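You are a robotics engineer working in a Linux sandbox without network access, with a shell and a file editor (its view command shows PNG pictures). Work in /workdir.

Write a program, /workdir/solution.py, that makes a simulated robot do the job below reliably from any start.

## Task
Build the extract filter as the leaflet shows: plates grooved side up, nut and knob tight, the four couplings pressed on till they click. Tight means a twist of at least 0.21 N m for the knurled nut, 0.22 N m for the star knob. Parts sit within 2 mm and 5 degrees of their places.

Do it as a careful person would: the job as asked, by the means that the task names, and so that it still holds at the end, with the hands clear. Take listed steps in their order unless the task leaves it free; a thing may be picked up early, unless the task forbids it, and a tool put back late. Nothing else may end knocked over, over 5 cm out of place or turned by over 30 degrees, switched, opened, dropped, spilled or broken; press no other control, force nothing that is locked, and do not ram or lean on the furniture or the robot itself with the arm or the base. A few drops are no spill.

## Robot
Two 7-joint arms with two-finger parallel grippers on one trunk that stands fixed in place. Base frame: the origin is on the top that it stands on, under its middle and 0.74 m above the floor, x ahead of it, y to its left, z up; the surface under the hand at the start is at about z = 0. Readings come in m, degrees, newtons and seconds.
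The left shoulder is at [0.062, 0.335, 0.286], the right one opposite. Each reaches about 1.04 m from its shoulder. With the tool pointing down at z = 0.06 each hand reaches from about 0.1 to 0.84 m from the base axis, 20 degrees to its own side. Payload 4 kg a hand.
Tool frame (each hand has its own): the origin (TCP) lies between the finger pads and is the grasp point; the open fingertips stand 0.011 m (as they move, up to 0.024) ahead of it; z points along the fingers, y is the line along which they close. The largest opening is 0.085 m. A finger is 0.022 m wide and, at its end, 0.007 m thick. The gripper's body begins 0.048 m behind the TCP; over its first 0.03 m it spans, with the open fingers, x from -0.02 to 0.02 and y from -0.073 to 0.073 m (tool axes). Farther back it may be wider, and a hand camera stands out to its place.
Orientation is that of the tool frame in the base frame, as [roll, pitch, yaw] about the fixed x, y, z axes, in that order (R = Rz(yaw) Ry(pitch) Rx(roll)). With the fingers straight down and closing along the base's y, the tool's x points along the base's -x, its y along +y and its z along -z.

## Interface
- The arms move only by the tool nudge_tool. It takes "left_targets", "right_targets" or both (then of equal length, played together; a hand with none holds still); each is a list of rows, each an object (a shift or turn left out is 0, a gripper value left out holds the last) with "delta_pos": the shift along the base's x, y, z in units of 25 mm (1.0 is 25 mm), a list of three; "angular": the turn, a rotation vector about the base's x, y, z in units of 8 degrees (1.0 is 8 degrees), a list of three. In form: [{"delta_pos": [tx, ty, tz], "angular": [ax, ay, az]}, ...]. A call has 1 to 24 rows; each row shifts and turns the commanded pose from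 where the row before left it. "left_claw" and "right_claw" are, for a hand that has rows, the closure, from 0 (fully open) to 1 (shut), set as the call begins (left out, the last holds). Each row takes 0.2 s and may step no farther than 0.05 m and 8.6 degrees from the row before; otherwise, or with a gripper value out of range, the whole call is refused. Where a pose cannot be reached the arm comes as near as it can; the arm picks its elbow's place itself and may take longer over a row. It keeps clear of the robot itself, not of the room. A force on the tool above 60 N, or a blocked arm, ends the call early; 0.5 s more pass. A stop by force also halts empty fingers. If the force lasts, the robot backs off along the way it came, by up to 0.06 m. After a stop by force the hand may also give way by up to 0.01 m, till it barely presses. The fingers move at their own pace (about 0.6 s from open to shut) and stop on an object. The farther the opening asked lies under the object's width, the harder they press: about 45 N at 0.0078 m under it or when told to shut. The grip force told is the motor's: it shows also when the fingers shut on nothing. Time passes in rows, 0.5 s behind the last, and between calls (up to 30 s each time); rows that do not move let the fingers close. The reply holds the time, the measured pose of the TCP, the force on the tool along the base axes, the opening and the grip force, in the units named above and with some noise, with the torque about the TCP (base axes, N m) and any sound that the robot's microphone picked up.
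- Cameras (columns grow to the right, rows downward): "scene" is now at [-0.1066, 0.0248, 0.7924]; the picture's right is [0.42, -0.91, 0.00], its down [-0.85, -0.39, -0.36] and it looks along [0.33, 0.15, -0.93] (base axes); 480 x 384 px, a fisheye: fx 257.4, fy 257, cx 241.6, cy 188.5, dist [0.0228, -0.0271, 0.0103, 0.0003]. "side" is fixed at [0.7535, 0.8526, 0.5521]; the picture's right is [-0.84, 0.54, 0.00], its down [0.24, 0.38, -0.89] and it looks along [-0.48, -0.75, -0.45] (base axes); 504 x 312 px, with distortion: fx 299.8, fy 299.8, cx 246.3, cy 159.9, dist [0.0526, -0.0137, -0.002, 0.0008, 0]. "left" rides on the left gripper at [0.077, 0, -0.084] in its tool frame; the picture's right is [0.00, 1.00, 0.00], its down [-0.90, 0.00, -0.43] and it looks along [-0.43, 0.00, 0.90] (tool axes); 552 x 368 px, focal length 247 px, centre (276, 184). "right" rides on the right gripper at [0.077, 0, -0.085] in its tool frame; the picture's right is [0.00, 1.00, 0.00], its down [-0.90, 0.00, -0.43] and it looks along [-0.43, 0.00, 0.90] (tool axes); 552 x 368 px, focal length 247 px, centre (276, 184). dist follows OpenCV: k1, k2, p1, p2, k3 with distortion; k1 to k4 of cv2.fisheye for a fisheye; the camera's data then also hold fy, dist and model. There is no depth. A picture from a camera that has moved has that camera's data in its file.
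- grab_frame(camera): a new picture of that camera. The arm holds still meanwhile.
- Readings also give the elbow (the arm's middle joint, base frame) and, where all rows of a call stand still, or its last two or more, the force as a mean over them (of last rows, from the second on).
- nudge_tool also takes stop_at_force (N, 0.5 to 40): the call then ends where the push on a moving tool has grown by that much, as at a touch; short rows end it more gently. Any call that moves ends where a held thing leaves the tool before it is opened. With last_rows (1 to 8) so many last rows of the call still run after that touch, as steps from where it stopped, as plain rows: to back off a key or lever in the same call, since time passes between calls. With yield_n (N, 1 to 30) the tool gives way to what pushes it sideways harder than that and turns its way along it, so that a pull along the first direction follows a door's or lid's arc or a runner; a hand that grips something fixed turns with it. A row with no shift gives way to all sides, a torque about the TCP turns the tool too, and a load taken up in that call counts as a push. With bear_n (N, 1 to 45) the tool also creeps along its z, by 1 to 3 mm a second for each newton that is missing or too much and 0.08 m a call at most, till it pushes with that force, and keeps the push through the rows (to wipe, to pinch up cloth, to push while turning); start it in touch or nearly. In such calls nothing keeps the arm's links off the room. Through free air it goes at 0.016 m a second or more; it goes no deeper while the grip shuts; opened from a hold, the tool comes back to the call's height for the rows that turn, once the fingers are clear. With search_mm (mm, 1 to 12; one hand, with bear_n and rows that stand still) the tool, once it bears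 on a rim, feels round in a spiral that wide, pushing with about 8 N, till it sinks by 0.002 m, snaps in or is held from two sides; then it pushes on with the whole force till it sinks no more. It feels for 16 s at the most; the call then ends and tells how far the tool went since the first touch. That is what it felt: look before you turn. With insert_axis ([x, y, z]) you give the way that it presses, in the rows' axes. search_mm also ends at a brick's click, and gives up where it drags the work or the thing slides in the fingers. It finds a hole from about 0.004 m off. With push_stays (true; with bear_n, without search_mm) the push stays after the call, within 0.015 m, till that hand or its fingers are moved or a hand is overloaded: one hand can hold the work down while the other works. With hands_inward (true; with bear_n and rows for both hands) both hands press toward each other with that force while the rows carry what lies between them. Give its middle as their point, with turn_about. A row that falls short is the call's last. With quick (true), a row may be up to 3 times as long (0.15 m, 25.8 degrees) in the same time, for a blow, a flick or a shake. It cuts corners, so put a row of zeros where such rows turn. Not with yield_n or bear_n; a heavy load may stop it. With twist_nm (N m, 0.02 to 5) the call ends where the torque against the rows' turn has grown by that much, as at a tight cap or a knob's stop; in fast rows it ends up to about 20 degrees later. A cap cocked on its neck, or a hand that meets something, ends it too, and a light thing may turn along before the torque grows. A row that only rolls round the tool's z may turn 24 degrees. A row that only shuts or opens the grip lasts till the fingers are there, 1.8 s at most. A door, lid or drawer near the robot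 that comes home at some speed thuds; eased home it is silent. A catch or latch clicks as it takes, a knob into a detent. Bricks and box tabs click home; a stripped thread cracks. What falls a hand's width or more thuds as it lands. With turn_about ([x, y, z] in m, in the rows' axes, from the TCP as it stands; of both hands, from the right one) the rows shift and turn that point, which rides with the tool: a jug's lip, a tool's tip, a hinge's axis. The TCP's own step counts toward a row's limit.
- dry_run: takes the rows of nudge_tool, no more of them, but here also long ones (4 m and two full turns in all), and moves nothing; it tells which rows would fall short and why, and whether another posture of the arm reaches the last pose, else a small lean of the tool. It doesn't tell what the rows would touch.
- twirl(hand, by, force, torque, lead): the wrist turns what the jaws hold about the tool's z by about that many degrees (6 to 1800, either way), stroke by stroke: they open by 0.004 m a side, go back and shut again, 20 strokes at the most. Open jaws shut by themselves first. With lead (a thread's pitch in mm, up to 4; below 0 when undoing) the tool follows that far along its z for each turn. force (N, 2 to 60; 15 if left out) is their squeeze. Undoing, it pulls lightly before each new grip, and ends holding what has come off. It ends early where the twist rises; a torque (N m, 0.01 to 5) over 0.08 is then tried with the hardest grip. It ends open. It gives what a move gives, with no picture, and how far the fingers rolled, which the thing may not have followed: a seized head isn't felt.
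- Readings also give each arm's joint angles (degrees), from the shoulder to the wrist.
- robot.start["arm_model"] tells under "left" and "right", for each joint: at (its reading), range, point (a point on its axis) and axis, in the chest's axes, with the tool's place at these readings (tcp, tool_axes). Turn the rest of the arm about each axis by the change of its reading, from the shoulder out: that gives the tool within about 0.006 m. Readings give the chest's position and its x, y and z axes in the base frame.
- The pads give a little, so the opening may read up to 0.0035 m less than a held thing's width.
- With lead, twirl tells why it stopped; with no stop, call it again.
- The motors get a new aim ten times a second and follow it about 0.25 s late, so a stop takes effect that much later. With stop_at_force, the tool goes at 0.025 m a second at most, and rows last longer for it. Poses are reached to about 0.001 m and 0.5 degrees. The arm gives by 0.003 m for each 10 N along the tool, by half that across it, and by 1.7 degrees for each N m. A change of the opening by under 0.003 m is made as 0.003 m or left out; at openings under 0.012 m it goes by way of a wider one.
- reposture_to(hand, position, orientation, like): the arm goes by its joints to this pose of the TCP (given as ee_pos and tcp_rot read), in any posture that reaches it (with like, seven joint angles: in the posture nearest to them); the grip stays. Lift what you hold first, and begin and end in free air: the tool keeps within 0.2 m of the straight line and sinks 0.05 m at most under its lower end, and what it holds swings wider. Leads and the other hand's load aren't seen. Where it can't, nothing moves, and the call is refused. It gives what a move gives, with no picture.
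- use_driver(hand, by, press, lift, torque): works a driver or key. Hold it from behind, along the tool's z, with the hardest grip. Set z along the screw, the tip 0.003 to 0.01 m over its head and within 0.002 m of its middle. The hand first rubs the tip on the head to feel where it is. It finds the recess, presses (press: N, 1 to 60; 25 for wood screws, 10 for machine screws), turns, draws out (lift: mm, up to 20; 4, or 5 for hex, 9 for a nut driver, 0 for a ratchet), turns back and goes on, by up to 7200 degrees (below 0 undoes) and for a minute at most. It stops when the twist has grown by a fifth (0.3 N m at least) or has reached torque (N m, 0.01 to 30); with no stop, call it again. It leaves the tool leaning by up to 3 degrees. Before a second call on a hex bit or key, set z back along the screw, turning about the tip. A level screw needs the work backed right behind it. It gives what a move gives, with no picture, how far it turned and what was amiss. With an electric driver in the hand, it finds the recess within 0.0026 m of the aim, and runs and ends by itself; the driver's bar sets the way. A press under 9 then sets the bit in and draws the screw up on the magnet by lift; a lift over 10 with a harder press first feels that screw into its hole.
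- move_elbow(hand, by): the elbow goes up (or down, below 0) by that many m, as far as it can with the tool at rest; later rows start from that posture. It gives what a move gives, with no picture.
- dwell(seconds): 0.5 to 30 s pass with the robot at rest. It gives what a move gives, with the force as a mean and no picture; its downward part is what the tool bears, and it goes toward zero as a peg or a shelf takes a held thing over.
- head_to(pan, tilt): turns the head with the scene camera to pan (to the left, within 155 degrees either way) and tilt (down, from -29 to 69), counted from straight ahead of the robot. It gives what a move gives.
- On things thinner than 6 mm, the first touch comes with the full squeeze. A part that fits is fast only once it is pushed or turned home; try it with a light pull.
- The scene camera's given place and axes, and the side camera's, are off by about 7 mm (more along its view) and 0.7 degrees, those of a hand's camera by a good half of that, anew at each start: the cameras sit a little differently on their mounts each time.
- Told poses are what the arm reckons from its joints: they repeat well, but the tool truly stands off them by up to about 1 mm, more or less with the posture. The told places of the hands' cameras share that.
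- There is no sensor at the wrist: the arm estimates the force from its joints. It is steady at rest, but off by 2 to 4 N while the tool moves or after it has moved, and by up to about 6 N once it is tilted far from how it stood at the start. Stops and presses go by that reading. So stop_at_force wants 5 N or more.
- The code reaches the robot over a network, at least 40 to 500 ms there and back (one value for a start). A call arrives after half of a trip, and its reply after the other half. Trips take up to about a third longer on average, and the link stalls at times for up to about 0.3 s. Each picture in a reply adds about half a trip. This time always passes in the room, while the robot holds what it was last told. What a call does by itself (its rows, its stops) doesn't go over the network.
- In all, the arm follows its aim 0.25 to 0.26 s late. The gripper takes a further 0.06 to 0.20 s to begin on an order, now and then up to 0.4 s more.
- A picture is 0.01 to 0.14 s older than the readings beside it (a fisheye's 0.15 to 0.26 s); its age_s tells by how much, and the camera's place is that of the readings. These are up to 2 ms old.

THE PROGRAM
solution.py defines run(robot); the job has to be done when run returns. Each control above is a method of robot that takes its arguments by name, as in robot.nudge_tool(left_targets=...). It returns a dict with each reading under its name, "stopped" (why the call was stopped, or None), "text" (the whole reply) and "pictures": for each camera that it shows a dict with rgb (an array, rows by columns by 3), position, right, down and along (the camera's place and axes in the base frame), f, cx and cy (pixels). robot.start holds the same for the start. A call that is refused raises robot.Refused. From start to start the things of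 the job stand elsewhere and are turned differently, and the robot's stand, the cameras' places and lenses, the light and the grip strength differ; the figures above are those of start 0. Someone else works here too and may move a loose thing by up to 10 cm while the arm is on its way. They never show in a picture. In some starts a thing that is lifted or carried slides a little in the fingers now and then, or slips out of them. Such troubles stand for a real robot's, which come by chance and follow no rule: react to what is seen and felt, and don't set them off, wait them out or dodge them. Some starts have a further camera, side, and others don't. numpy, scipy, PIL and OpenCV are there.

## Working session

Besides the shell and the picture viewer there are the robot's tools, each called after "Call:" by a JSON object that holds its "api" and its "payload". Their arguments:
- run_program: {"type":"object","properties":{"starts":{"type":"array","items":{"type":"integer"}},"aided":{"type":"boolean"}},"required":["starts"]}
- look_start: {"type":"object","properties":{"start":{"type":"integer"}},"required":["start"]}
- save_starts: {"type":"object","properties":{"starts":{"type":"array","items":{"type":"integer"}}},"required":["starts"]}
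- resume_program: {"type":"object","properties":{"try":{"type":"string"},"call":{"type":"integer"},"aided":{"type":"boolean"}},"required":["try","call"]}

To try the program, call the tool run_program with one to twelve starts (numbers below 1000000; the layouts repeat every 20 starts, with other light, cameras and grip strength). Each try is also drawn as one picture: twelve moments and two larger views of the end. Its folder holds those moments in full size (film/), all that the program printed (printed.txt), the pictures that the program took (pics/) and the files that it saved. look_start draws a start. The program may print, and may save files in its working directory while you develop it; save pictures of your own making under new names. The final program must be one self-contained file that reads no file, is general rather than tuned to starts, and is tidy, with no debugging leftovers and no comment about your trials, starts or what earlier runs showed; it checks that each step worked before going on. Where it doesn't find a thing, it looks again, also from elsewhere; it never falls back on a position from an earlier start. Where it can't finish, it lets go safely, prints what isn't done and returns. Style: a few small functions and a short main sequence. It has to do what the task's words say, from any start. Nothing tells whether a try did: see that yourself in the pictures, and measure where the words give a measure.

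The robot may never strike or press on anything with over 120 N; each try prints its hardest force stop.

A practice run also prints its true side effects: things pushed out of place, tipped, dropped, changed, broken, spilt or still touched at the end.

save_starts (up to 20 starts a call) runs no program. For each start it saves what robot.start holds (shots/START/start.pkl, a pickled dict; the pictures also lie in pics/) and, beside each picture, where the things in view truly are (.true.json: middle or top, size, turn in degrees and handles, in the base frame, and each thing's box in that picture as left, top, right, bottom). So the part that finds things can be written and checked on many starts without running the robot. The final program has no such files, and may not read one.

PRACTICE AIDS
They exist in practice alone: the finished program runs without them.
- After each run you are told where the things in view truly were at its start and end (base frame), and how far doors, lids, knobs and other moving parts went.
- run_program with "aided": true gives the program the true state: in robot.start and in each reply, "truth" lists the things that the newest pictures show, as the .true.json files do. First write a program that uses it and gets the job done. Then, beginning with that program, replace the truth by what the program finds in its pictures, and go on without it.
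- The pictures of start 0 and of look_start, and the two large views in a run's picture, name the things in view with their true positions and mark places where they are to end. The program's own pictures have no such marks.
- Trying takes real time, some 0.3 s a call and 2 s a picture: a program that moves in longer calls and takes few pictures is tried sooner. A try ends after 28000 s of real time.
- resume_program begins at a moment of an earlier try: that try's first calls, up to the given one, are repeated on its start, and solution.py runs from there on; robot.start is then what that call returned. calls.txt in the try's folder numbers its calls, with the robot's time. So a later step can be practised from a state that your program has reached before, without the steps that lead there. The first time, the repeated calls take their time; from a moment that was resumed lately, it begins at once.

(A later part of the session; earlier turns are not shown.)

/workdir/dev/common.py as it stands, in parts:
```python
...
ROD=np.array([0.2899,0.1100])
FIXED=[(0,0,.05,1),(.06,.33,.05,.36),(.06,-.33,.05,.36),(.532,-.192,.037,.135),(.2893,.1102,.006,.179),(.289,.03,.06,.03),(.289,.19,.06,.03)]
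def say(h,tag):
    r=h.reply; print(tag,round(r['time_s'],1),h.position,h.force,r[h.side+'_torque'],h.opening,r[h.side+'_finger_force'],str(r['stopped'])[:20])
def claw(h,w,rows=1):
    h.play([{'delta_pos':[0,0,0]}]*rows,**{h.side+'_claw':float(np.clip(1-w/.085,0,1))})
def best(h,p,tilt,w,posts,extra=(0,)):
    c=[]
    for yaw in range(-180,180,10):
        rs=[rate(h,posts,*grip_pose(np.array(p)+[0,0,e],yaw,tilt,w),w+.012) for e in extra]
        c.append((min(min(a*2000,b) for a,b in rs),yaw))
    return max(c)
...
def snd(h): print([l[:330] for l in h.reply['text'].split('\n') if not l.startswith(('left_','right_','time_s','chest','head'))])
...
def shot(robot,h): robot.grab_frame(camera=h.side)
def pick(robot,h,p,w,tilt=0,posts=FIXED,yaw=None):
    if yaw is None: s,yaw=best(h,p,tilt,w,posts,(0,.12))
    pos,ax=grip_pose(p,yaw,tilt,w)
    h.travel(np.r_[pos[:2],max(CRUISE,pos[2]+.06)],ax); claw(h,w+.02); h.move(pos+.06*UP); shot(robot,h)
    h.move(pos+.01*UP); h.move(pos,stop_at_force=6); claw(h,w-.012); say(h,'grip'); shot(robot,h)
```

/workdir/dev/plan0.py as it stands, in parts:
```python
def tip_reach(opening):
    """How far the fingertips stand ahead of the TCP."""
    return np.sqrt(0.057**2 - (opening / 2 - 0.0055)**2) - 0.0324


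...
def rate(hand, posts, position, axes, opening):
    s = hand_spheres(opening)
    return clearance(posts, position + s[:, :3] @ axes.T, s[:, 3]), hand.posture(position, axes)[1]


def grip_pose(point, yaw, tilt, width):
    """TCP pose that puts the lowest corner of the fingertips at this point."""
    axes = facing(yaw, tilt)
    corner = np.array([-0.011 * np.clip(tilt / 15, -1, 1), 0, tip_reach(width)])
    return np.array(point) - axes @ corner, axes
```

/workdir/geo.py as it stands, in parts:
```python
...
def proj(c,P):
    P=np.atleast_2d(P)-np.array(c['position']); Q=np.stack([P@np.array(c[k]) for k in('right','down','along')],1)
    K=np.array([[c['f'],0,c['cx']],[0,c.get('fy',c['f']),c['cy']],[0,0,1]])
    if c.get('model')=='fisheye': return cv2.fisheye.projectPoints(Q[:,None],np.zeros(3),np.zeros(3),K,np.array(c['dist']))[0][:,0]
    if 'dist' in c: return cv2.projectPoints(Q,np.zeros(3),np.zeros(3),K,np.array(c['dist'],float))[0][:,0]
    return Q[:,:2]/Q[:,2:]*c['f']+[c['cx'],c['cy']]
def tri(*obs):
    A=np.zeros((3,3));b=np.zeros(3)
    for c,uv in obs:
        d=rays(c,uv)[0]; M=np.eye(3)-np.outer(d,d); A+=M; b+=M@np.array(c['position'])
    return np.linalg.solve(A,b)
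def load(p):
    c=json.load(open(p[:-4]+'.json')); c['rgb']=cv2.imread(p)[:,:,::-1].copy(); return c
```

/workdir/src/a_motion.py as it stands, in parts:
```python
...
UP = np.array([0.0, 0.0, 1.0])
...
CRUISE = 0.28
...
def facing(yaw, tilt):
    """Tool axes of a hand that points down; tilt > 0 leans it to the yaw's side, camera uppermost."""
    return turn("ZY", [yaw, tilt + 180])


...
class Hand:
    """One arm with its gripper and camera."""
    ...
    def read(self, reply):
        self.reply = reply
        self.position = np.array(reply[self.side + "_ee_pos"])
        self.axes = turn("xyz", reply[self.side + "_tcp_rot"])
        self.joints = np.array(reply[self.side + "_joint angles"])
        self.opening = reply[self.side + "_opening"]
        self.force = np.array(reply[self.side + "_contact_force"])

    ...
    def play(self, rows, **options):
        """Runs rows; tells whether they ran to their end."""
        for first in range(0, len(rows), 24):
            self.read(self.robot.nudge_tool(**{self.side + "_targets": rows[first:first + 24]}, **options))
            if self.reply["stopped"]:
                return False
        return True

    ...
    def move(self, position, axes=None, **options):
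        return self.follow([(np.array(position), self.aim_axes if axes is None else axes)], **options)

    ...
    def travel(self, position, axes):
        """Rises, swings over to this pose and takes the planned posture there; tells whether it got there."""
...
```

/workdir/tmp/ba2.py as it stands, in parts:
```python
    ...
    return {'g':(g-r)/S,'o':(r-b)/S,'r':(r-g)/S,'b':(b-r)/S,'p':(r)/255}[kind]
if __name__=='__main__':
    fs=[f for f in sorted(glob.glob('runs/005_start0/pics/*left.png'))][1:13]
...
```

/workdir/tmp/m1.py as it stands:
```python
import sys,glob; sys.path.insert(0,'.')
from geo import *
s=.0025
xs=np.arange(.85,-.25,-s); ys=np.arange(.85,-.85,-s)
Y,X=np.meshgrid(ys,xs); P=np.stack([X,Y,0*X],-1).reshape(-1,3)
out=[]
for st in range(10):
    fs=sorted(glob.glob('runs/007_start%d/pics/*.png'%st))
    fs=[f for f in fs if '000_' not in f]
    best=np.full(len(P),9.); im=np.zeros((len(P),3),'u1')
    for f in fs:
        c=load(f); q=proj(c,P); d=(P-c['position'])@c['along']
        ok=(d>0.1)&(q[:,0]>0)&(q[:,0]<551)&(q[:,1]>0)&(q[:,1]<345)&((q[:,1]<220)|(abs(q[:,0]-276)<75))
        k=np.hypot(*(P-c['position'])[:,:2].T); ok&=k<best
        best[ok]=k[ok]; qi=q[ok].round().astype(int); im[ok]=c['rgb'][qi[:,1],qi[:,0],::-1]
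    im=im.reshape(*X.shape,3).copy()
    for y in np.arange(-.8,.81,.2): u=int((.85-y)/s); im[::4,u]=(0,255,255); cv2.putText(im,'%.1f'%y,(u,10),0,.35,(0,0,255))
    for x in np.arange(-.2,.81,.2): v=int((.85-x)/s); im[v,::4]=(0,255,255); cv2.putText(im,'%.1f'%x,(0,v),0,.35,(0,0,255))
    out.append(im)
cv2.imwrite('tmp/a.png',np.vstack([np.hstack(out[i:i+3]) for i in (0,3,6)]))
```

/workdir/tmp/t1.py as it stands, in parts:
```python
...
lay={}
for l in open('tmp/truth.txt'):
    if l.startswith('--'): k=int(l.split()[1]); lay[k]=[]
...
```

View /workdir/tmp/a.png

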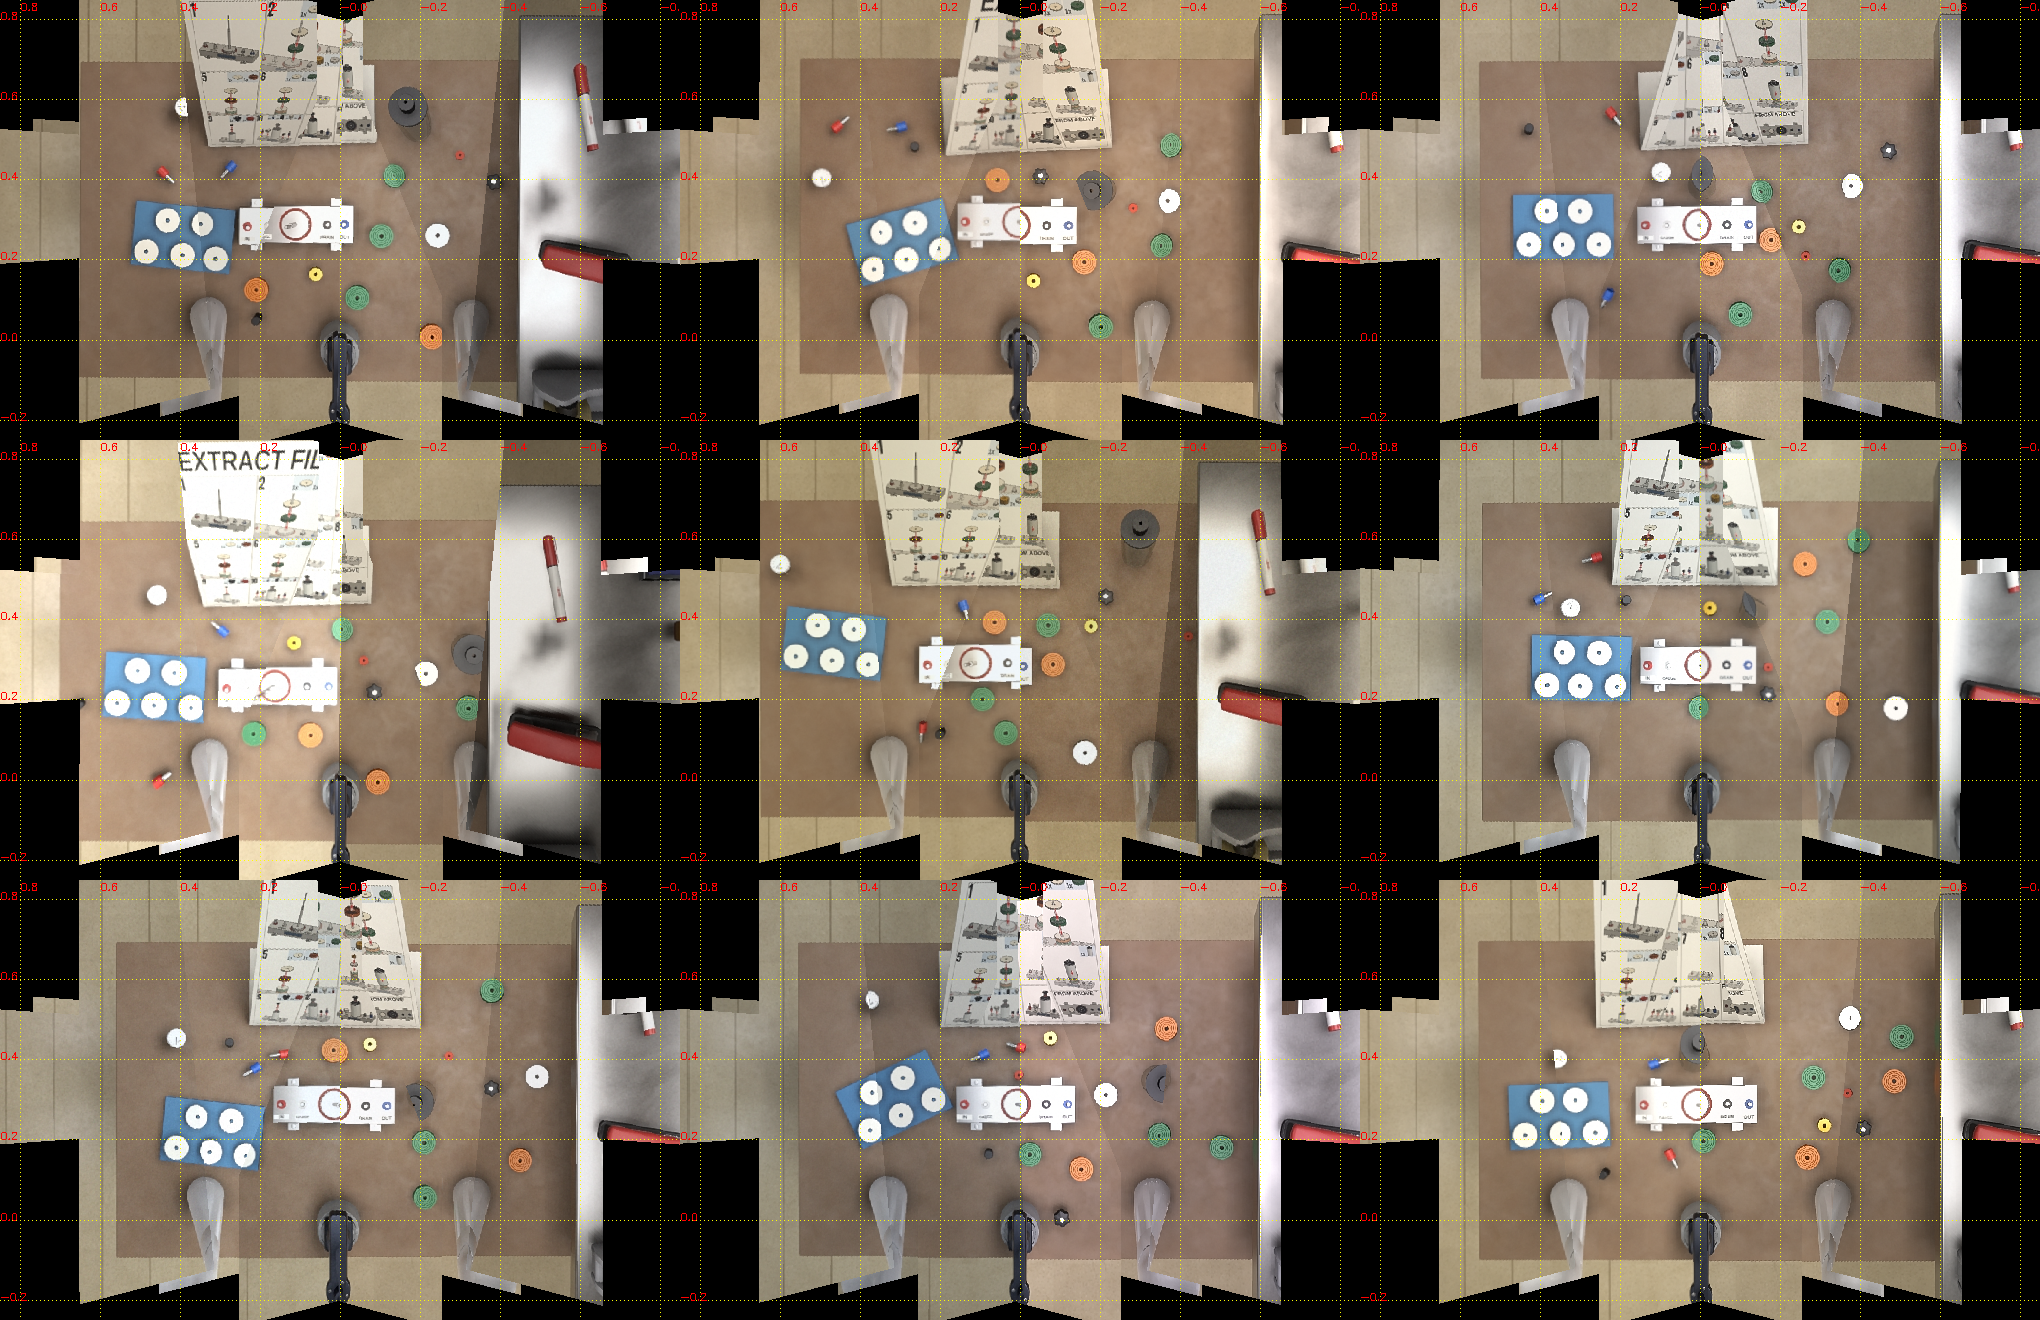

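```bash
cd /workdir
cat > tmp/t2.py <<'E'
import sys; sys.path.insert(0,'.'); sys.path.insert(0,'tmp')
from ba import *
a=load('runs/007_start0/pics/016_right.png'); b=load('runs/007_start0/pics/023_right.png')
print('corner',tri((a,[(1221-660)/600*552,(729-600)/400*368]),(b,[(1533-828)/1.5,(948-552)/1.5])))
E
python3 tmp/t2.py; tail -1 runs/017_start0/calls.txt
cat > dev/exp3.py <<'E'
AX=np.array([np.sin(np.radians(.14)),1.,0])
POSTS=FIXED[:3]+[(*ROD,.038,.155),(*ROD,.02,.2)]
def press(robot,h,pos,ax,up):
    h.travel(np.r_[pos[:2],CRUISE],ax); h.move(pos+up*UP); shot(robot,h)
    h.move(pos,step=.002,stop_at_force=6); say(h,'touch'); print('short of home',h.position[2]-pos[2]); snd(h); shot(robot,h)
    h.play(Z*2,bear_n=35,search_mm=3,insert_axis=[0,0,-1]); say(h,'search'); snd(h); h.aim,h.aim_axes=h.position,h.axes; shot(robot,h); print('short of home',h.position[2]-pos[2])
    claw(h,h.opening+.02); h.move(h.aim+.03*UP); shot(robot,h)
def run(robot):
    H=L, R = Hand(robot,'left'), Hand(robot,'right')
    h=L
    d=np.array([-1,-1,0])/2**.5; body=np.array([.411,.437,0])-d*.012
    yaw=-135
    for tilt in (50,-35):
        y=yaw if tilt>0 else yaw+180
        print(tilt,rate(h,POSTS,*grip_pose(body+.003*UP,y,tilt,.022),.04))
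    tilt=-35; y=yaw+180
    ax=facing(y,tilt); hold=np.array([0,0,tip_reach(.022)-.006]); pos=body+.012*UP-ax@hold
    h.travel(np.r_[pos[:2],CRUISE],ax); claw(h,.045); h.move(pos+.06*UP); shot(robot,h)
    h.move(pos+.01*UP); h.move(pos,stop_at_force=6); shot(robot,h); claw(h,0); say(h,'grip'); shot(robot,h)
    h.move(pos+.1*UP); shot(robot,h)
    s=np.r_[ROD,0]+.125*AX+(.031+.012)*UP
    c=[]
    for y in range(-180,180,10):
        ax=facing(y,55); r=[rate(h,POSTS,s+e*UP-ax@hold,ax,.04) for e in (0,.2)]
        c.append((min(min(a*2000,b) for a,b in r),y))
    print(max(c)); ax=facing(max(c)[1],55)
    press(robot,h,s-ax@hold,ax,.025)
    h.move(h.aim+.1*UP)
    pick(robot,h,[.566,.399,.028],.044,25,POSTS+[(.6,.2,.13,.2)],yaw=60); h.move(h.aim+.1*UP)
    s,yaw=best(h,[*(ROD+.075*AX[:2]),.059],25,.044,POSTS+[(*(ROD+.125*AX[:2]),.011,.08)],(0,.2)); print(s,yaw)
    press(robot,h,*grip_pose([*(ROD+.075*AX[:2]),.059],yaw,25,.044),.025)
E
cat src/a_motion.py dev/plan0.py dev/common.py dev/exp3.py > solution.py
```

```text
corner [ 0.6575 -0.4558  0.1609]
317 1015.5 s nudge_tool
```

Call:
{"api": "resume_program", "payload": {"try": "017_start0", "call": 317}}

```text
start 0: the program ran to its end; ended at 1103 s after 49 calls; force stops 1, the hardest at 60 N; side effects: none; picture: runs/018_start0/film.png
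truly, at the start (base frame, m): outlet plate middle [0.262, -0.102, 0.005], turned 9.0 degrees; filter pad middle [0.226, 0.486, 0.019], turned -95.0 degrees; inlet plate middle [0.018, -0.226, 0.005], turned 73.0 degrees; filter pad middle [0.218, 0.398, 0.019], turned -95.0 degrees; outlet plate middle [0.409, -0.135, 0.005], turned 78.0 degrees; filter pad middle [0.21, 0.31, 0.019], turned -95.0 degrees; inlet plate middle [0.127, 0.208, 0.005], turned 64.0 degrees; filter pad middle [0.302, 0.434, 0.019], turned -95.0 degrees; outlet plate middle [0.112, -0.044, 0.005], turned -75.0 degrees; filter pad middle [0.293, 0.347, 0.019], turned -95.0 degrees; pressure disc middle [0.266, -0.245, 0.005], turned 150.0 degrees; filter bell middle [0.532, -0.192, 0.068], turned 133.0 degrees; sealing washer middle [0.461, -0.298, 0.004], turned -111.0 degrees; knurled nut middle [0.167, 0.062, 0.007], turned 64.0 degrees; star knob middle [0.394, -0.389, 0.013], turned -110.0 degrees; inlet tail middle [0.411, 0.437, 0.011], turned -135.0 degrees
truly, at the end (base frame, m): outlet plate middle [0.289, 0.11, 0.041], turned -121.0 degrees; filter pad middle [0.29, 0.111, 0.104], turned 18.0 degrees; inlet plate middle [0.29, 0.11, 0.083], turned 14.0 degrees; outlet plate middle [0.29, 0.11, 0.069], turned -41.0 degrees; filter pad middle [0.29, 0.11, 0.076], turned 53.0 degrees; inlet plate middle [0.291, 0.11, 0.055], turned -116.0 degrees; outlet plate middle [0.29, 0.11, 0.097], turned -66.0 degrees; pressure disc middle [0.29, 0.11, 0.11], turned -11.0 degrees; filter bell middle [0.29, 0.11, 0.096], turned -127.0 degrees; sealing washer middle [0.465, -0.398, 0.004], turned -104.0 degrees; knurled nut middle [0.29, 0.11, 0.122], turned -168.0 degrees; star knob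 middle [0.29, 0.11, 0.183], turned -120.0 degrees; inlet tail middle [0.411, 0.437, 0.011], turned -135.0 degrees; pressure gauge middle [0.29, 0.185, 0.053], turned -134.0 degrees; drain cap middle [0.056, 0.205, 0.012], turned 31.0 degrees; outlet tail middle [0.424, 0.283, 0.011], turned 139.0 degrees
truly, parts that move: stapler arm turns from 0 (shut) to 9 (open) degrees: -0 at the start, -0 to -0 on the way, -0 at the end
50 (np.float64(0.08331521004902898), np.float64(-15.233355667719195))
-35 (np.float64(0.12085783592203037), np.float64(-4.560956823974948))
grip 1029.7 [0.4149 0.4381 0.0506] [-0.9 -1.3  1.5] [-0.08, -0.26, 0.18] 0.0 36.1 None
(np.float64(4.600094071411206), 100)
touch 1046.8 [0.2878 0.2492 0.0684] [2.7 0.7 3.7] [0.2, 0.19, -0.09] 0.0 36.2 stopped in row 8 (le
short of home 0.014884033217647086
["left joints allow a turn about the tool's z of: [140.0, -360.0]", 'stops so far: 1, the hardest at 60 N', "stopped in row 8 (left hand): the force on the tool changed by as much as was asked; the commanded pose now lies on the row's line, as far along as the tool got"]
search 1063.8 [0.2926 0.2547 0.0632] [ 2.3  6.3 11. ] [0.14, -0.03, -0.03] 0.0 35.7 None
["left joints allow a turn about the tool's z of: [140.0, -360.0]", 'the left tool went since the first touch: [0.0048, 0.0054, -0.0053]', 'stops so far: 1, the hardest at 60 N']
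short of home 0.00968403321764709
grip 1081.2 [0.5652 0.3986 0.053 ] [ 0.3 -1.8  3. ] [0.31, -0.14, -0.21] 0.0429 41.4 None
12.727878938323244 60
touch 1091.4 [0.2892 0.1851 0.095 ] [-2.4 -0.4  1.7] [0.23, -0.16, -0.02] 0.0429 41.5 stopped in row 10 (l
short of home 0.011267780685891834
["left joints allow a turn about the tool's z of: [160.0, -360.0]", 'stops so far: 1, the hardest at 60 N', "stopped in row 10 (left hand): the force on the tool changed by as much as was asked; the commanded pose now lies on the row's line, as far along as the tool got"]
search 1100.1 [0.2888 0.1855 0.0835] [-0.6 -0.5  4.3] [0.28, -0.1, -0.06] 0.0429 41.2 stopped in row 2 (le
["left joints allow a turn about the tool's z of: [150.0, -360.0]", 'the left tool went since the first touch: [-0.0006, 0.0008, -0.0024]', 'heard: snap', 'stops so far: 1, the hardest at 60 N', 'stopped in row 2 (left hand): it sank and bears again, or is held from two sides; the commanded pose is now the measured one']
short of home -0.00023221931410816188
```

```bash
cd /workdir
cat > tmp/c1.py <<'E'
import sys,glob; sys.path.insert(0,'.')
from geo import *
np.set_printoptions(suppress=True,precision=2,linewidth=200)
lay={}
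for l in open('tmp/truth.txt'):
    if l.startswith('--'): k=int(l.split()[1]); lay[k]=[]
    else:
        n=l[:l.index('[')].strip(); a=l[l.index('['):]; p=eval(a[:a.index(']')+1]); a=a[a.index(']')+1:]; s=eval(a[:a.index(']')+1]); lay[k].append((n,p,s))
S={}
G=np.array([[x,y,0] for x in np.arange(0,.45,.01) for y in np.arange(-.4,.5,.01)])
def vis(q): return (q[:,0]>0)&(q[:,0]<551)&(q[:,1]>0)&(q[:,1]<345)&((q[:,1]<220)|(abs(q[:,0]-276)<75))
for st in range(10):
  for side in ('left','right'):
    C=[load(f) for f in sorted(glob.glob('runs/007_start%d/pics/*%s.png'%(st,side))) if '000_' not in f]
    px=[]
    for c in C:
        q=proj(c,G); q=q[vis(q)].round().astype(int); px.append(c['rgb'][q[:,1],q[:,0]])
    t=np.median(np.vstack(px),0); print(st,side,t,[np.median(p,0) for p in px][1:])
    def feat(v):
        L=np.log((v+8.)/(t+8)); return np.c_[L[:,0]-L[:,1],L[:,2]-L[:,1],L[:,1]]
    S.setdefault('table',[]).append(feat(np.vstack(px)))
    for c in C:
        for n,p,s in lay[st]:
            a=np.arange(0,6.28,.3); r=s[0]/2*.62
            z=p[2]+s[2]/2
            if 'tail' in n: continue
            if 'bell' in n: z=.122; r=.028
            q=proj(c,np.c_[p[0]+r*np.cos(a),p[1]+r*np.sin(a),z+0*a])
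            if vis(q).all():
                q=q.round().astype(int); S.setdefault(n,[]).append(np.median(feat(c['rgb'][q[:,1],q[:,0]]),0)[None])
for n,v in S.items():
    v=np.vstack(v); print('%-16s'%n,len(v),*[np.percentile(v[:,i],[2,15,50,85,98]) for i in range(3)])
E
python3 tmp/c1.py
```

```text
0 left [129. 111.  97.] [array([135., 114.,  98.]), array([123., 103.,  89.])]
0 right [139. 118.  99.] [array([148., 126., 106.]), array([133., 113.,  96.])]
1 left [147. 124. 103.] [array([144., 120.,  99.]), array([154., 130., 107.])]
1 right [159. 129. 103.] [array([157., 127., 102.]), array([163., 133., 106.])]
2 left [138. 121. 108.] [array([136., 116., 103.]), array([141. , 122.5, 109. ])]
2 right [149. 128. 112.] [array([160., 136., 119.]), array([140., 120., 105.])]
3 left [194. 171. 147.] [array([201., 175., 149.]), array([189. , 165.5, 143. ])]
3 right [141. 118.  96.] [array([144., 120.,  97.]), array([141., 119.,  98.])]
4 left [141. 120.  95.] [array([139., 117.,  92.]), array([143., 120.,  95.])]
4 right [135. 110.  84.] [array([139., 114.,  86.]), array([134., 110.,  84.])]
5 left [148. 134. 120.] [array([152., 136., 122.]), array([147., 134., 120.])]
5 right [143. 126. 107.] [array([141.5, 124. , 105. ]), array([156., 136., 117.])]
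6 left [140. 126. 111.] [array([137., 120., 107.]), array([150., 133., 118.])]
6 right [143. 122. 102.] [array([146., 124., 104.]), array([145., 124., 104.])]
7 left [118. 106.  98.] [array([119., 107.,  98.]), array([113., 102.,  93.])]
7 right [149. 125. 113.] [array([156., 129., 117.]), array([144., 120., 109.])]
8 left [151. 131. 111.] [array([157., 134., 113.]), array([150., 130., 110.])]
8 right [147. 124. 104.] [array([147., 124., 103.]), array([153., 131., 108.])]
9 left [147. 131. 122.] [array([149., 130., 120.]), array([155., 136., 126.])]
9 right [148. 128. 113.] [array([161., 138., 121.]), array([144., 124., 109.])]
table            100086 [-0.49 -0.13  0.01  0.04  0.08] [-0.11 -0.04  0.    0.13  0.36] [-0.47 -0.16  0.    0.17  0.69]
filter pad       27 [-0.16 -0.16 -0.13 -0.11 -0.11] [0.06 0.06 0.08 0.13 0.14] [0.6  0.63 0.68 0.71 0.74]
inlet plate      44 [0.15 0.22 0.26 0.32 0.37] [-0.53 -0.38 -0.28 -0.22 -0.2 ] [-0.03  0.03  0.18  0.26  0.29]
knurled nut      25 [-0.17 -0.14 -0.09  0.08  0.09] [-0.83 -0.78 -0.28 -0.04  0.08] [0.16 0.22 0.61 0.68 0.75]
outlet plate     69 [-0.63 -0.58 -0.52 -0.47 -0.44] [-0.16 -0.13 -0.1  -0.07 -0.05] [-0.05  0.12  0.21  0.31  0.37]
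sealing washer   25 [0.36 0.47 0.57 0.61 0.63] [-0.07 -0.04 -0.03 -0.01  0.01] [-0.62 -0.41 -0.26 -0.15 -0.1 ]
star knob        25 [-0.14 -0.14 -0.13 -0.12 -0.07] [0.08 0.15 0.16 0.18 0.18] [-0.71 -0.42 -0.34 -0.26 -0.11]
pressure disc    23 [-0.2  -0.18 -0.15 -0.13 -0.12] [0.09 0.12 0.16 0.18 0.23] [0.05 0.53 0.66 0.7  0.74]
filter bell      18 [-0.15 -0.14 -0.14 -0.13 -0.12] [0.15 0.16 0.17 0.17 0.18] [-0.35 -0.32 -0.23 -0.17 -0.13]
```

```bash
cd /workdir; mkdir -p old; mv src/a_motion.py old/; cat > src/a_head.py <<'E'
"""Builds the extract filter: stacks plates and pads, closes the bell and presses on the couplings."""
import itertools
from dataclasses import dataclass, field, replace

import cv2
import numpy as np
from scipy.ndimage import map_coordinates
from scipy.optimize import least_squares
from scipy.spatial.transform import Rotation

X, Y, UP = np.eye(3)
CIRCLE = np.array([[np.cos(a), np.sin(a)] for a in np.linspace(0, 2 * np.pi, 48, endpoint=False)])


class Setback(Exception):
    """A step did not work."""


# ---------------------------------------------------------------- the kit (all lengths in m)

@dataclass(frozen=True)
class Kind:
    name: str
    colour: str
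    circles: tuple       # (radius, height) of the circles whose outline shows that colour
    width: float = 0     # across the grip
    tips: float = 0      # how far up from its foot the fingertips take it
    tilts: tuple = (0,)  # leans of the hand that suit its place, best first
    lies: bool = False


GREEN = Kind("green plate", "green", ((0.029, 0), (0.029, 0.01)), 0.058, 0.0015, (50,))
ORANGE = replace(GREEN, name="orange plate", colour="orange")
PAD = Kind("filter pad", "pale", ((0.029, 0), (0.029, 0.004)), 0.058, -0.005, (50,))
DISC = Kind("pressure disc", "grey", ((0.029, 0.01),), 0.058, 0.0015, (50,))
NUT = Kind("knurled nut", "yellow", ((0.016, 0), (0.016, 0.014)), 0.032, 0.002)
BELL = Kind("bell", "grey", ((0.037, 0.115), (0.037, 0.121)), 0.028, 0.1245, (0, 15, -15, 30))
WASHER = Kind("sealing washer", "red", ((0.011, 0), (0.011, 0.008)), 0.022, 0.0015, (0, 15, -15, 30))
KNOB = Kind("star knob", "dark", ((0.009, 0), (0.0185, 0.015), (0.0175, 0.025)), 0.035, 0.012)
GAUGE = Kind("gauge", "pale", ((0.0215, 0.042),), 0.044, 0.028, (25, -20, 40))
CAP = Kind("drain cap", "dark", ((0.01, 0), (0.01, 0.024)), 0.02, 0.008, (25, -20, 40))
RED_TAIL = Kind("red tail", "red", ((0.011, 0), (0.011, 0.024)), 0.022, 0.017, (-35, 52, -30, 58, -40), True)
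BLUE_TAIL = replace(RED_TAIL, name="blue tail", colour="blue")

SEAL = Kind("seal of the base", "red", ((0.038, 0.028),))
IN_MARK = Kind("red mark of the base", "red", ((0.011, 0.028), (0.011, 0.031)))
OUT_MARK = replace(IN_MARK, name="blue mark of the base", colour="blue")

STACK = [GREEN, PAD, ORANGE, PAD, GREEN, PAD, ORANGE, PAD, GREEN, PAD, DISC]
PORTS = {RED_TAIL: 0.125, GAUGE: 0.075, CAP: -0.075, BLUE_TAIL: -0.125}
KIT = STACK + [NUT, BELL, WASHER, KNOB] + list(PORTS)
PEG_SEAT = 0.017


@dataclass(eq=False)
class Part:
    kind: Kind
    foot: np.ndarray  # middle of the face that goes downward on the filter
    axis: np.ndarray = field(default_factory=UP.copy)
    match: float = 0  # how well the pictures showed it

    def points(self):
        across = np.linalg.svd(self.axis[None])[2][1:]
        return np.vstack([self.foot + height * self.axis + radius * CIRCLE @ across
                          for radius, height in self.kind.circles])

    def middle(self):
        return self.foot + self.axis * np.mean([height for _, height in self.kind.circles])

    def moved(self, shift):
        return replace(self, foot=self.foot + shift)


def heading(degrees):
    return np.array([np.cos(np.radians(degrees)), np.sin(np.radians(degrees)), 0])


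def apart(a, b):
    return np.linalg.norm(a.middle()[:2] - b.middle()[:2])
E
cat > src/b_vision.py <<'E'


# ---------------------------------------------------------------- seeing

class Picture:
    """A picture of a hand's camera."""

    def __init__(self, shot, hand):
        self.hand, self.rgb, self.scores = hand, shot["rgb"], None
        self.focal, self.centre = shot["f"], np.array([shot["cx"], shot["cy"]])
        self.told_position = np.array(shot["position"])
        self.told_axes = Rotation.from_matrix(np.array([shot["right"], shot["down"], shot["along"]]).T).as_matrix()
        rows, columns = np.indices(self.rgb.shape[:2])
        between_fingers = (abs(columns - self.centre[0]) < 900 * hand.opening - 6) & (rows < 340)
        self.clear = ((rows < 208) | between_fingers).astype(np.float32)

    def pose(self):
        mount = self.hand.mount
        return (self.told_position + self.told_axes @ mount[:3],
                self.told_axes @ Rotation.from_rotvec(mount[3:]).as_matrix())

    def project(self, points):
        position, axes = self.pose()
        local = (points - position) @ axes
        return local[..., :2] / np.maximum(local[..., 2:], 1e-3) * self.focal + self.centre

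    def locate(self, pixel, height):
        position, axes = self.pose()
        ray = axes @ np.append(pixel - self.centre, self.focal)
        return position + ray * (height - position[2]) / ray[2]

    def score(self, colour):
        """Above zero where the picture has that colour; the table's brown sets the white balance."""
        if self.scores is None:
            smooth = cv2.GaussianBlur(self.rgb.astype(np.float32), (0, 0), 0.7)
            red, light, blue = np.log((smooth + 8) / (self.hand.table_colour + 8)).astype(np.float32).transpose(2, 0, 1)
            u, v = red - light + 0.14, blue - light - 0.16
            warm, pink = u - v, u + v
            limits = {
                "table": (0.1 - abs(warm - 0.3), 0.09 - abs(pink), light + 0.9, 0.5 - light),
                "green": (-0.13 - u, 0.05 - v),
                "orange": (warm - 0.58, 0.22 - pink, u - 0.2),
                "yellow": (-0.3 - pink, u + 0.14),
                "red": (pink - 0.25, u - 0.3),
                "blue": (v - 0.17, pink + 0.1),
                "tray": (v - 0.12, -0.2 - u),
                "grey": (0.15 - abs(warm), 0.2 - abs(pink)),
                "pale": (0.3 * (light - 0.25), 0.2 - abs(warm), 0.25 - abs(pink)),
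                "dark": (0.3 * (0.1 - light), 0.16 - abs(warm), 0.2 - abs(pink)),
            }
            self.scores = {name: np.min(sides, axis=0) for name, sides in limits.items()}
        return self.scores[colour]

    def sample(self, colour, pixels):
        """The colour's score at these pixels; NaN where they are out of sight."""
        where = [pixels[..., 1], pixels[..., 0]]
        return np.where(map_coordinates(self.clear, where, order=1) > 0.99,
                        map_coordinates(self.score(colour), where, order=1), np.nan)

    def outline(self, part):
        """The part's outermost pixel in each direction."""
        pixels = self.project(part.points())
        return pixels[(pixels @ CIRCLE.T).argmax(axis=0)]

    def edges(self, part, reach):
        """Where the part's colour ends nearest to its outline, as extents in each direction; NaN where it doesn't."""
        outline, steps = self.outline(part), np.arange(-reach, reach + 0.1, 0.5)
        scores = self.sample(part.kind.colour, outline[:, None] + steps[:, None] * CIRCLE[:, None])
        inner, outer = scores[:, :-1], scores[:, 1:]
        ends = (inner > 0) & (outer <= 0)
        offsets = np.where(ends, steps[:-1] + 0.5 * inner / np.where(ends, inner - outer, 1), np.inf)
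        nearest = offsets[np.arange(len(CIRCLE)), abs(offsets).argmin(axis=1)]
        return np.where(np.isfinite(nearest), (outline * CIRCLE).sum(axis=1) + nearest, np.nan)

    def misfit(self, part, edges):
        return (self.outline(part) * CIRCLE).sum(axis=1) - edges

    def pixels_per_metre(self, part):
        return self.focal / np.linalg.norm(part.middle() - self.pose()[0])


def fit(picture, part, reach=0.004):
    """Slides the part's outline onto the picture's edges; its match is the share of the outline that agrees."""
    scale = picture.pixels_per_metre(part)
    for pixels in (max(3, reach * scale), 3):
        edges = picture.edges(part, pixels)
        found = np.isfinite(edges)
        if found.sum() < 10:
            return replace(part, match=0)
        swell = least_squares(lambda p: picture.misfit(part.moved([p[0] / scale, p[1] / scale, 0]), edges)[found] + p[2],
                              np.zeros(3), loss="soft_l1", f_scale=0.3, diff_step=None, xtol=1e-3, ftol=1e-3).x
        part = part.moved([swell[0] / scale, swell[1] / scale, 0])
    agreeing = abs(picture.misfit(part, edges)) < 0.8 + 0.0012 * scale
    in_sight = np.isfinite(picture.sample(part.kind.colour, picture.outline(part) + 2 * CIRCLE))
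    return replace(part, match=agreeing.sum() / max(in_sight.sum(), 24))


def laid_out(picture, kind, middle):
    """The part whose middle lies there; a tail points where its barb hides the table."""
    if not kind.lies:
        part = Part(kind, np.zeros(3))
        return part.moved(middle - part.middle())
    directions = np.array([heading(angle) for angle in range(0, 360, 5)])
    barbs = middle + directions[:, None] * np.linspace(0.018, 0.034, 9)[:, None]
    covered = np.nan_to_num(np.clip(0.03 - picture.sample("table", picture.project(barbs)), 0, 0.12)).mean(axis=1)
    weights = np.clip(covered - 0.6 * covered.max(), 0, None) * (directions @ directions[covered.argmax()] > 0.8)
    axis = weights @ directions + 1e-9 * X
    axis /= np.linalg.norm(axis)
    return Part(kind, middle - 0.012 * axis, axis)


def spot(picture, kind, floor=0.0):
    """Things of that kind which the picture shows on this level."""
    mask = ((picture.score(kind.colour) > 0) * picture.clear).astype(np.uint8)
    mask = cv2.morphologyEx(mask, cv2.MORPH_OPEN, np.ones((2, 2), np.uint8))
    height = floor + (kind.width / 2 if kind.lies else Part(kind, np.zeros(3)).middle()[2])
    parts = []
    for contour in cv2.findContours(mask, cv2.RETR_EXTERNAL, cv2.CHAIN_APPROX_SIMPLE)[0]:
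        blob = cv2.moments(cv2.convexHull(contour))
        if blob["m00"] < 30:
            continue
        middle = picture.locate(np.array([blob["m10"], blob["m01"]]) / blob["m00"], height)
        if np.linalg.norm(middle - picture.pose()[0]) > 0.75:
            continue
        part = laid_out(picture, kind, middle)
        if 0.5 < blob["m00"] / (1 + cv2.contourArea(picture.outline(part).astype(np.float32))) < 1.8:
            part = fit(picture, part)
            parts.append(fit(picture, laid_out(picture, kind, part.middle())) if kind.lies else part)
    return [part for part in parts if part.match > 0.5]


def stands_free(picture, part):
    """Whether the table or the tray shows around the part, as it doesn't around a drawing."""
    around = picture.outline(part) + (2 + 0.006 * picture.pixels_per_metre(part)) * CIRCLE
    ground = np.maximum(picture.sample("table", around), picture.sample("tray", around))
    return (ground > -0.02).sum() > 0.4 * np.isfinite(ground).sum()
E
cat > tmp/vt.py <<'E'
import sys,glob,time; sys.path.insert(0,'.')
from geo import load
exec(open('src/a_head.py').read()); exec(open('src/b_vision.py').read())
np.set_printoptions(suppress=True,precision=3,linewidth=200)
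class H:
    def __init__(s): s.mount=np.zeros(6); s.opening=.085
G=np.array([[x,y,0] for x in np.arange(0,.45,.01) for y in np.arange(-.4,.5,.01)])
def pics(st,run='007'):
    out=[]
    for side in ('left','right'):
        h=H(); P=[Picture(load(f),h) for f in sorted(glob.glob('runs/%s_start%d/pics/*%s.png'%(run,st,side))) if '000_' not in f]
        px=[]
        for p in P:
            q=p.project(G).round().astype(int); q=q[(q[:,0]>=0)&(q[:,0]<552)&(q[:,1]>=0)&(q[:,1]<208)]; px.append(p.rgb[q[:,1],q[:,0]])
        h.table_colour=np.median(np.vstack(px),0); out+=P
    return out
COL={'table':(60,80,110),'green':(0,200,0),'orange':(0,140,255),'yellow':(0,255,255),'red':(0,0,255),'tray':(160,110,0),'blue':(255,0,0),'grey':(150,150,150),'pale':(255,255,255),'dark':(90,0,90)}
def classes(p):
    im=np.zeros_like(p.rgb)
    for k,c in COL.items(): im[p.score(k)>0]=c
    return im
def draw(p,parts,im=None):
    im=p.rgb[:,:,::-1].copy() if im is None else im
    for q in parts:
        o=p.outline(q); cv2.polylines(im,[(o*16).astype('i4')],True,(255,0,255),1,cv2.LINE_AA,4)
        cv2.putText(im,'%s %d'%(q.kind.name.split()[-1][:4],q.match*100),tuple(o[0].astype(int)),0,.35,(0,255,255))
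        if q.kind.lies: cv2.line(im,*[tuple(x) for x in p.project(q.foot+np.outer([.024,.06],q.axis)).astype(int)],(0,255,0))
    return im
if __name__=='__main__':
    rows=[]
    for st in map(int,sys.argv[1:]):
        P=pics(st); r=[]
        for p in (P[1],P[2],P[4],P[5]):
            t=time.time()
            parts=[q for k in set(KIT)|{SEAL} for q in spot(p,k,PEG_SEAT if k is PAD else 0) if k is SEAL or stands_free(p,q)]
            print(round(time.time()-t,2),end=' ')
            r.append(np.vstack([draw(p,parts)[:300],classes(p)[:300]]))
        rows.append(np.hstack(r))
    cv2.imwrite('tmp/a.png',np.vstack(rows))
E
python3 tmp/vt.py 0 3
```

```text
0.29 0.22 0.18 0.15 0.26 0.27 0.17 0.11 
```

View /workdir/tmp/a.png

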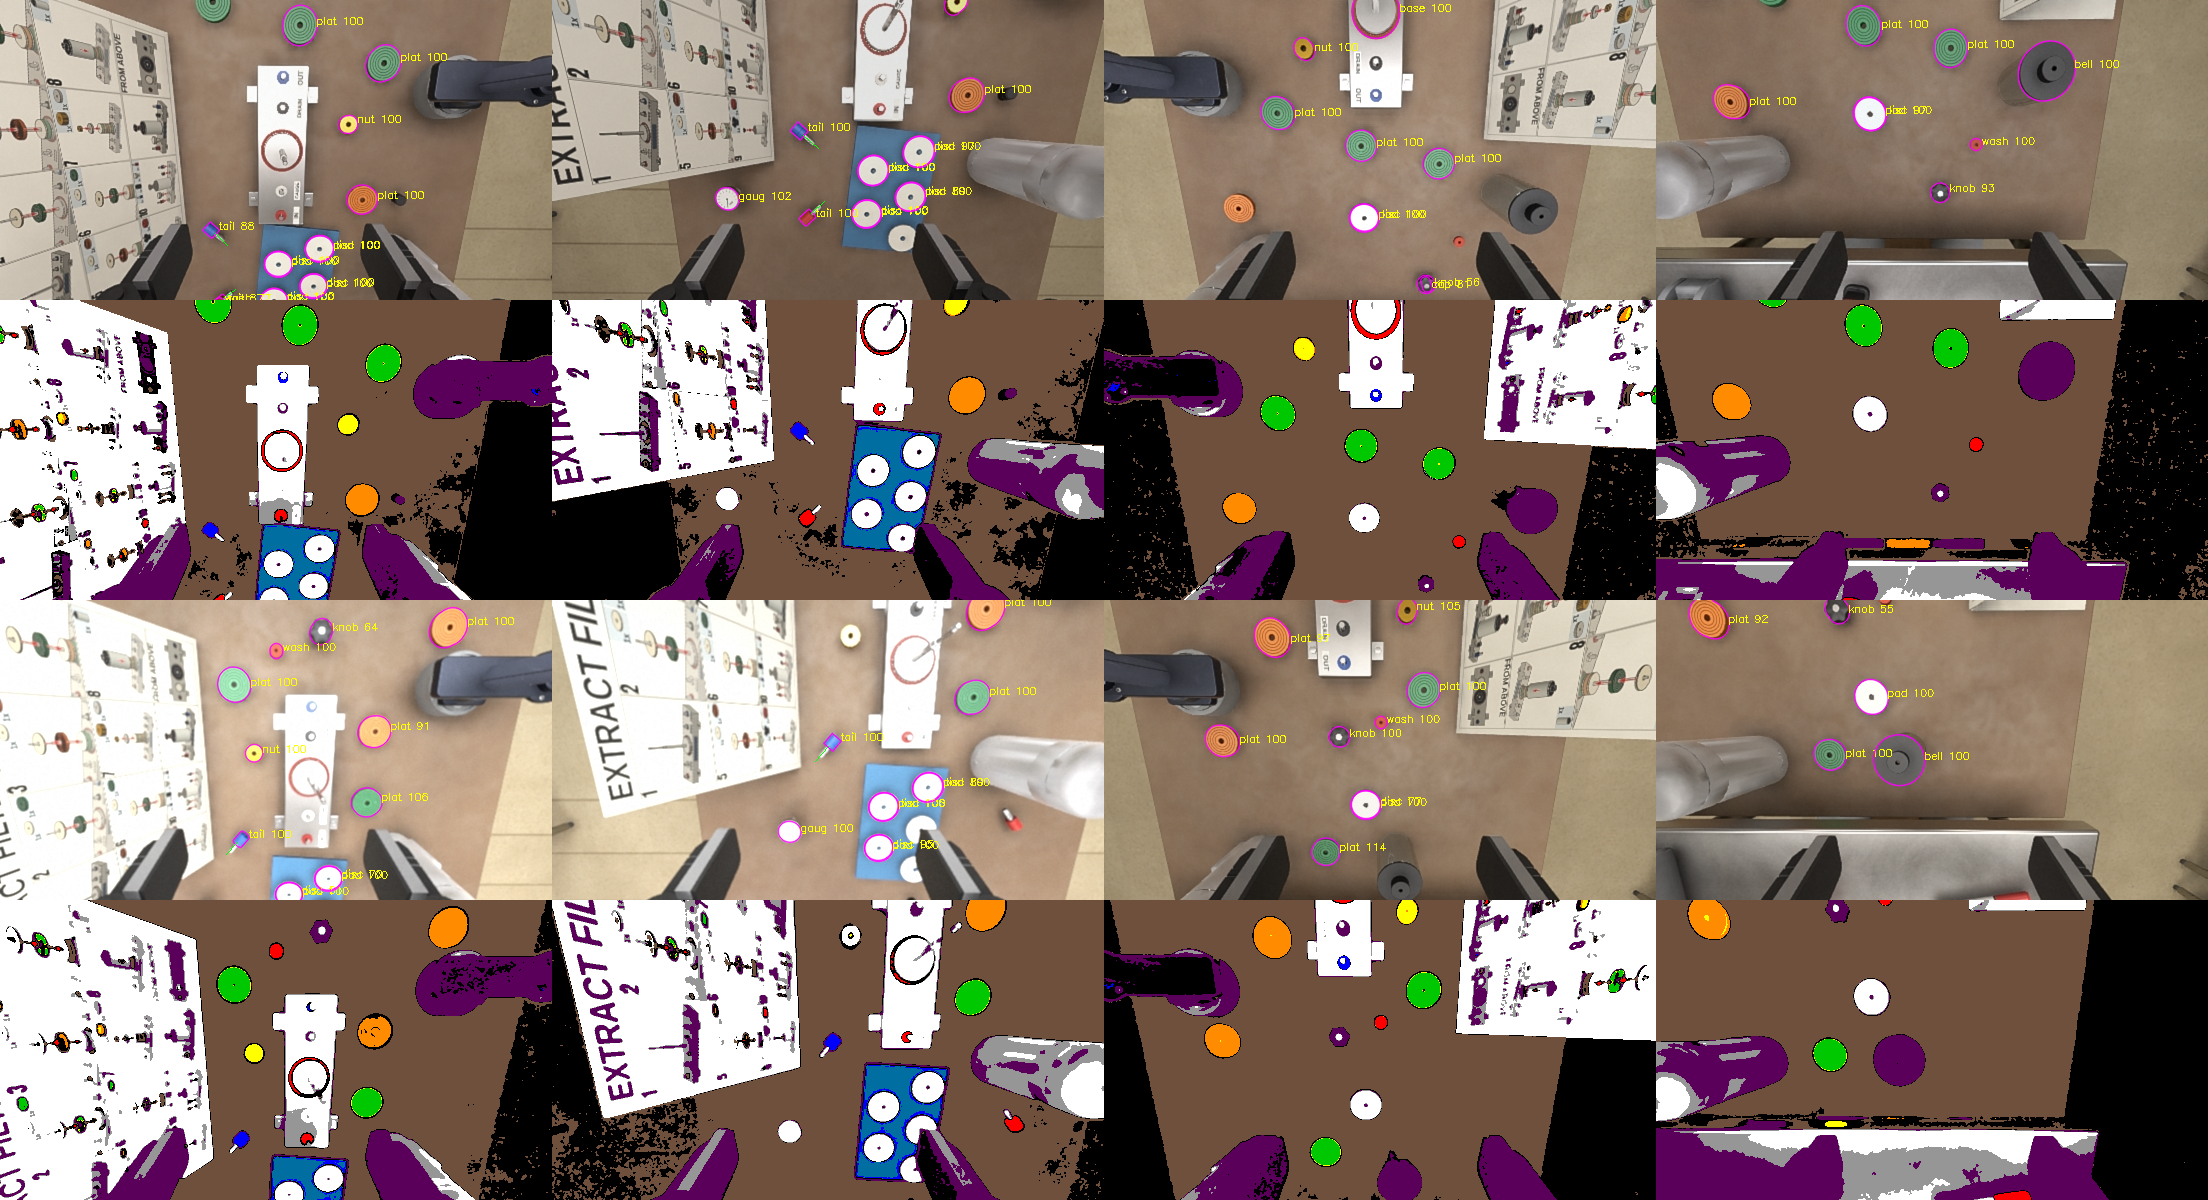

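```bash
cd /workdir; cat > tmp/c2.py <<'E'
import sys; sys.argv=sys.argv[:1]; __name__='x'
exec(open('tmp/vt.py').read())
def feats(p):
    s=cv2.GaussianBlur(p.rgb.astype('f4'),(0,0),.7); r,l,b=np.log((s+8)/(p.hand.table_colour+8)).transpose(2,0,1)
    u,v=r-l+.14,b-l-.16; return u-v,u+v,l
A=np.zeros((700,900,3));B=np.zeros((700,900,3))
for st in range(10):
    for p in [pics(st)[i] for i in (1,2,4,5)]:
        w,k,l=feats(p)
        g=np.stack(np.meshgrid(np.arange(-.03,.46,.002),np.arange(-.4,.54,.002),[0]),-1).reshape(-1,3)
        q=p.project(g).round().astype(int); q=q[(q[:,0]>=0)&(q[:,0]<552)&(q[:,1]>=0)&(q[:,1]<208)]
        c=p.rgb[q[:,1],q[:,0],::-1]; w,k,l=[a[q[:,1],q[:,0]] for a in (w,k,l)]
        for im,(x,y) in ((A,(w,k)),(B,(w,l*.6))):
            X_=np.clip((x*300+400).astype(int),0,899); Y_=np.clip((350-y*300).astype(int),0,699); im[Y_,X_]=c
for im,s in ((A,1),(B,.6)):
    for t in np.arange(-1.2,1.7,.2): im[::5,int(400+300*t)]=255; cv2.putText(im,'%.1f'%t,(int(400+300*t),12),0,.4,(255,255,255))
    for t in np.arange(-1,1.1,.2): im[int(350-300*t*s),::5]=255; cv2.putText(im,'%.1f'%t,(0,int(350-300*t*s)),0,.4,(255,255,255))
cv2.imwrite('tmp/a.png',np.hstack([A,B]))
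E
python3 tmp/c2.py
```

```text
[ WARN:0@3.371] global loadsave.cpp:1063 imwrite_ Unsupported depth image for selected encoder is fallbacked to CV_8U.
```

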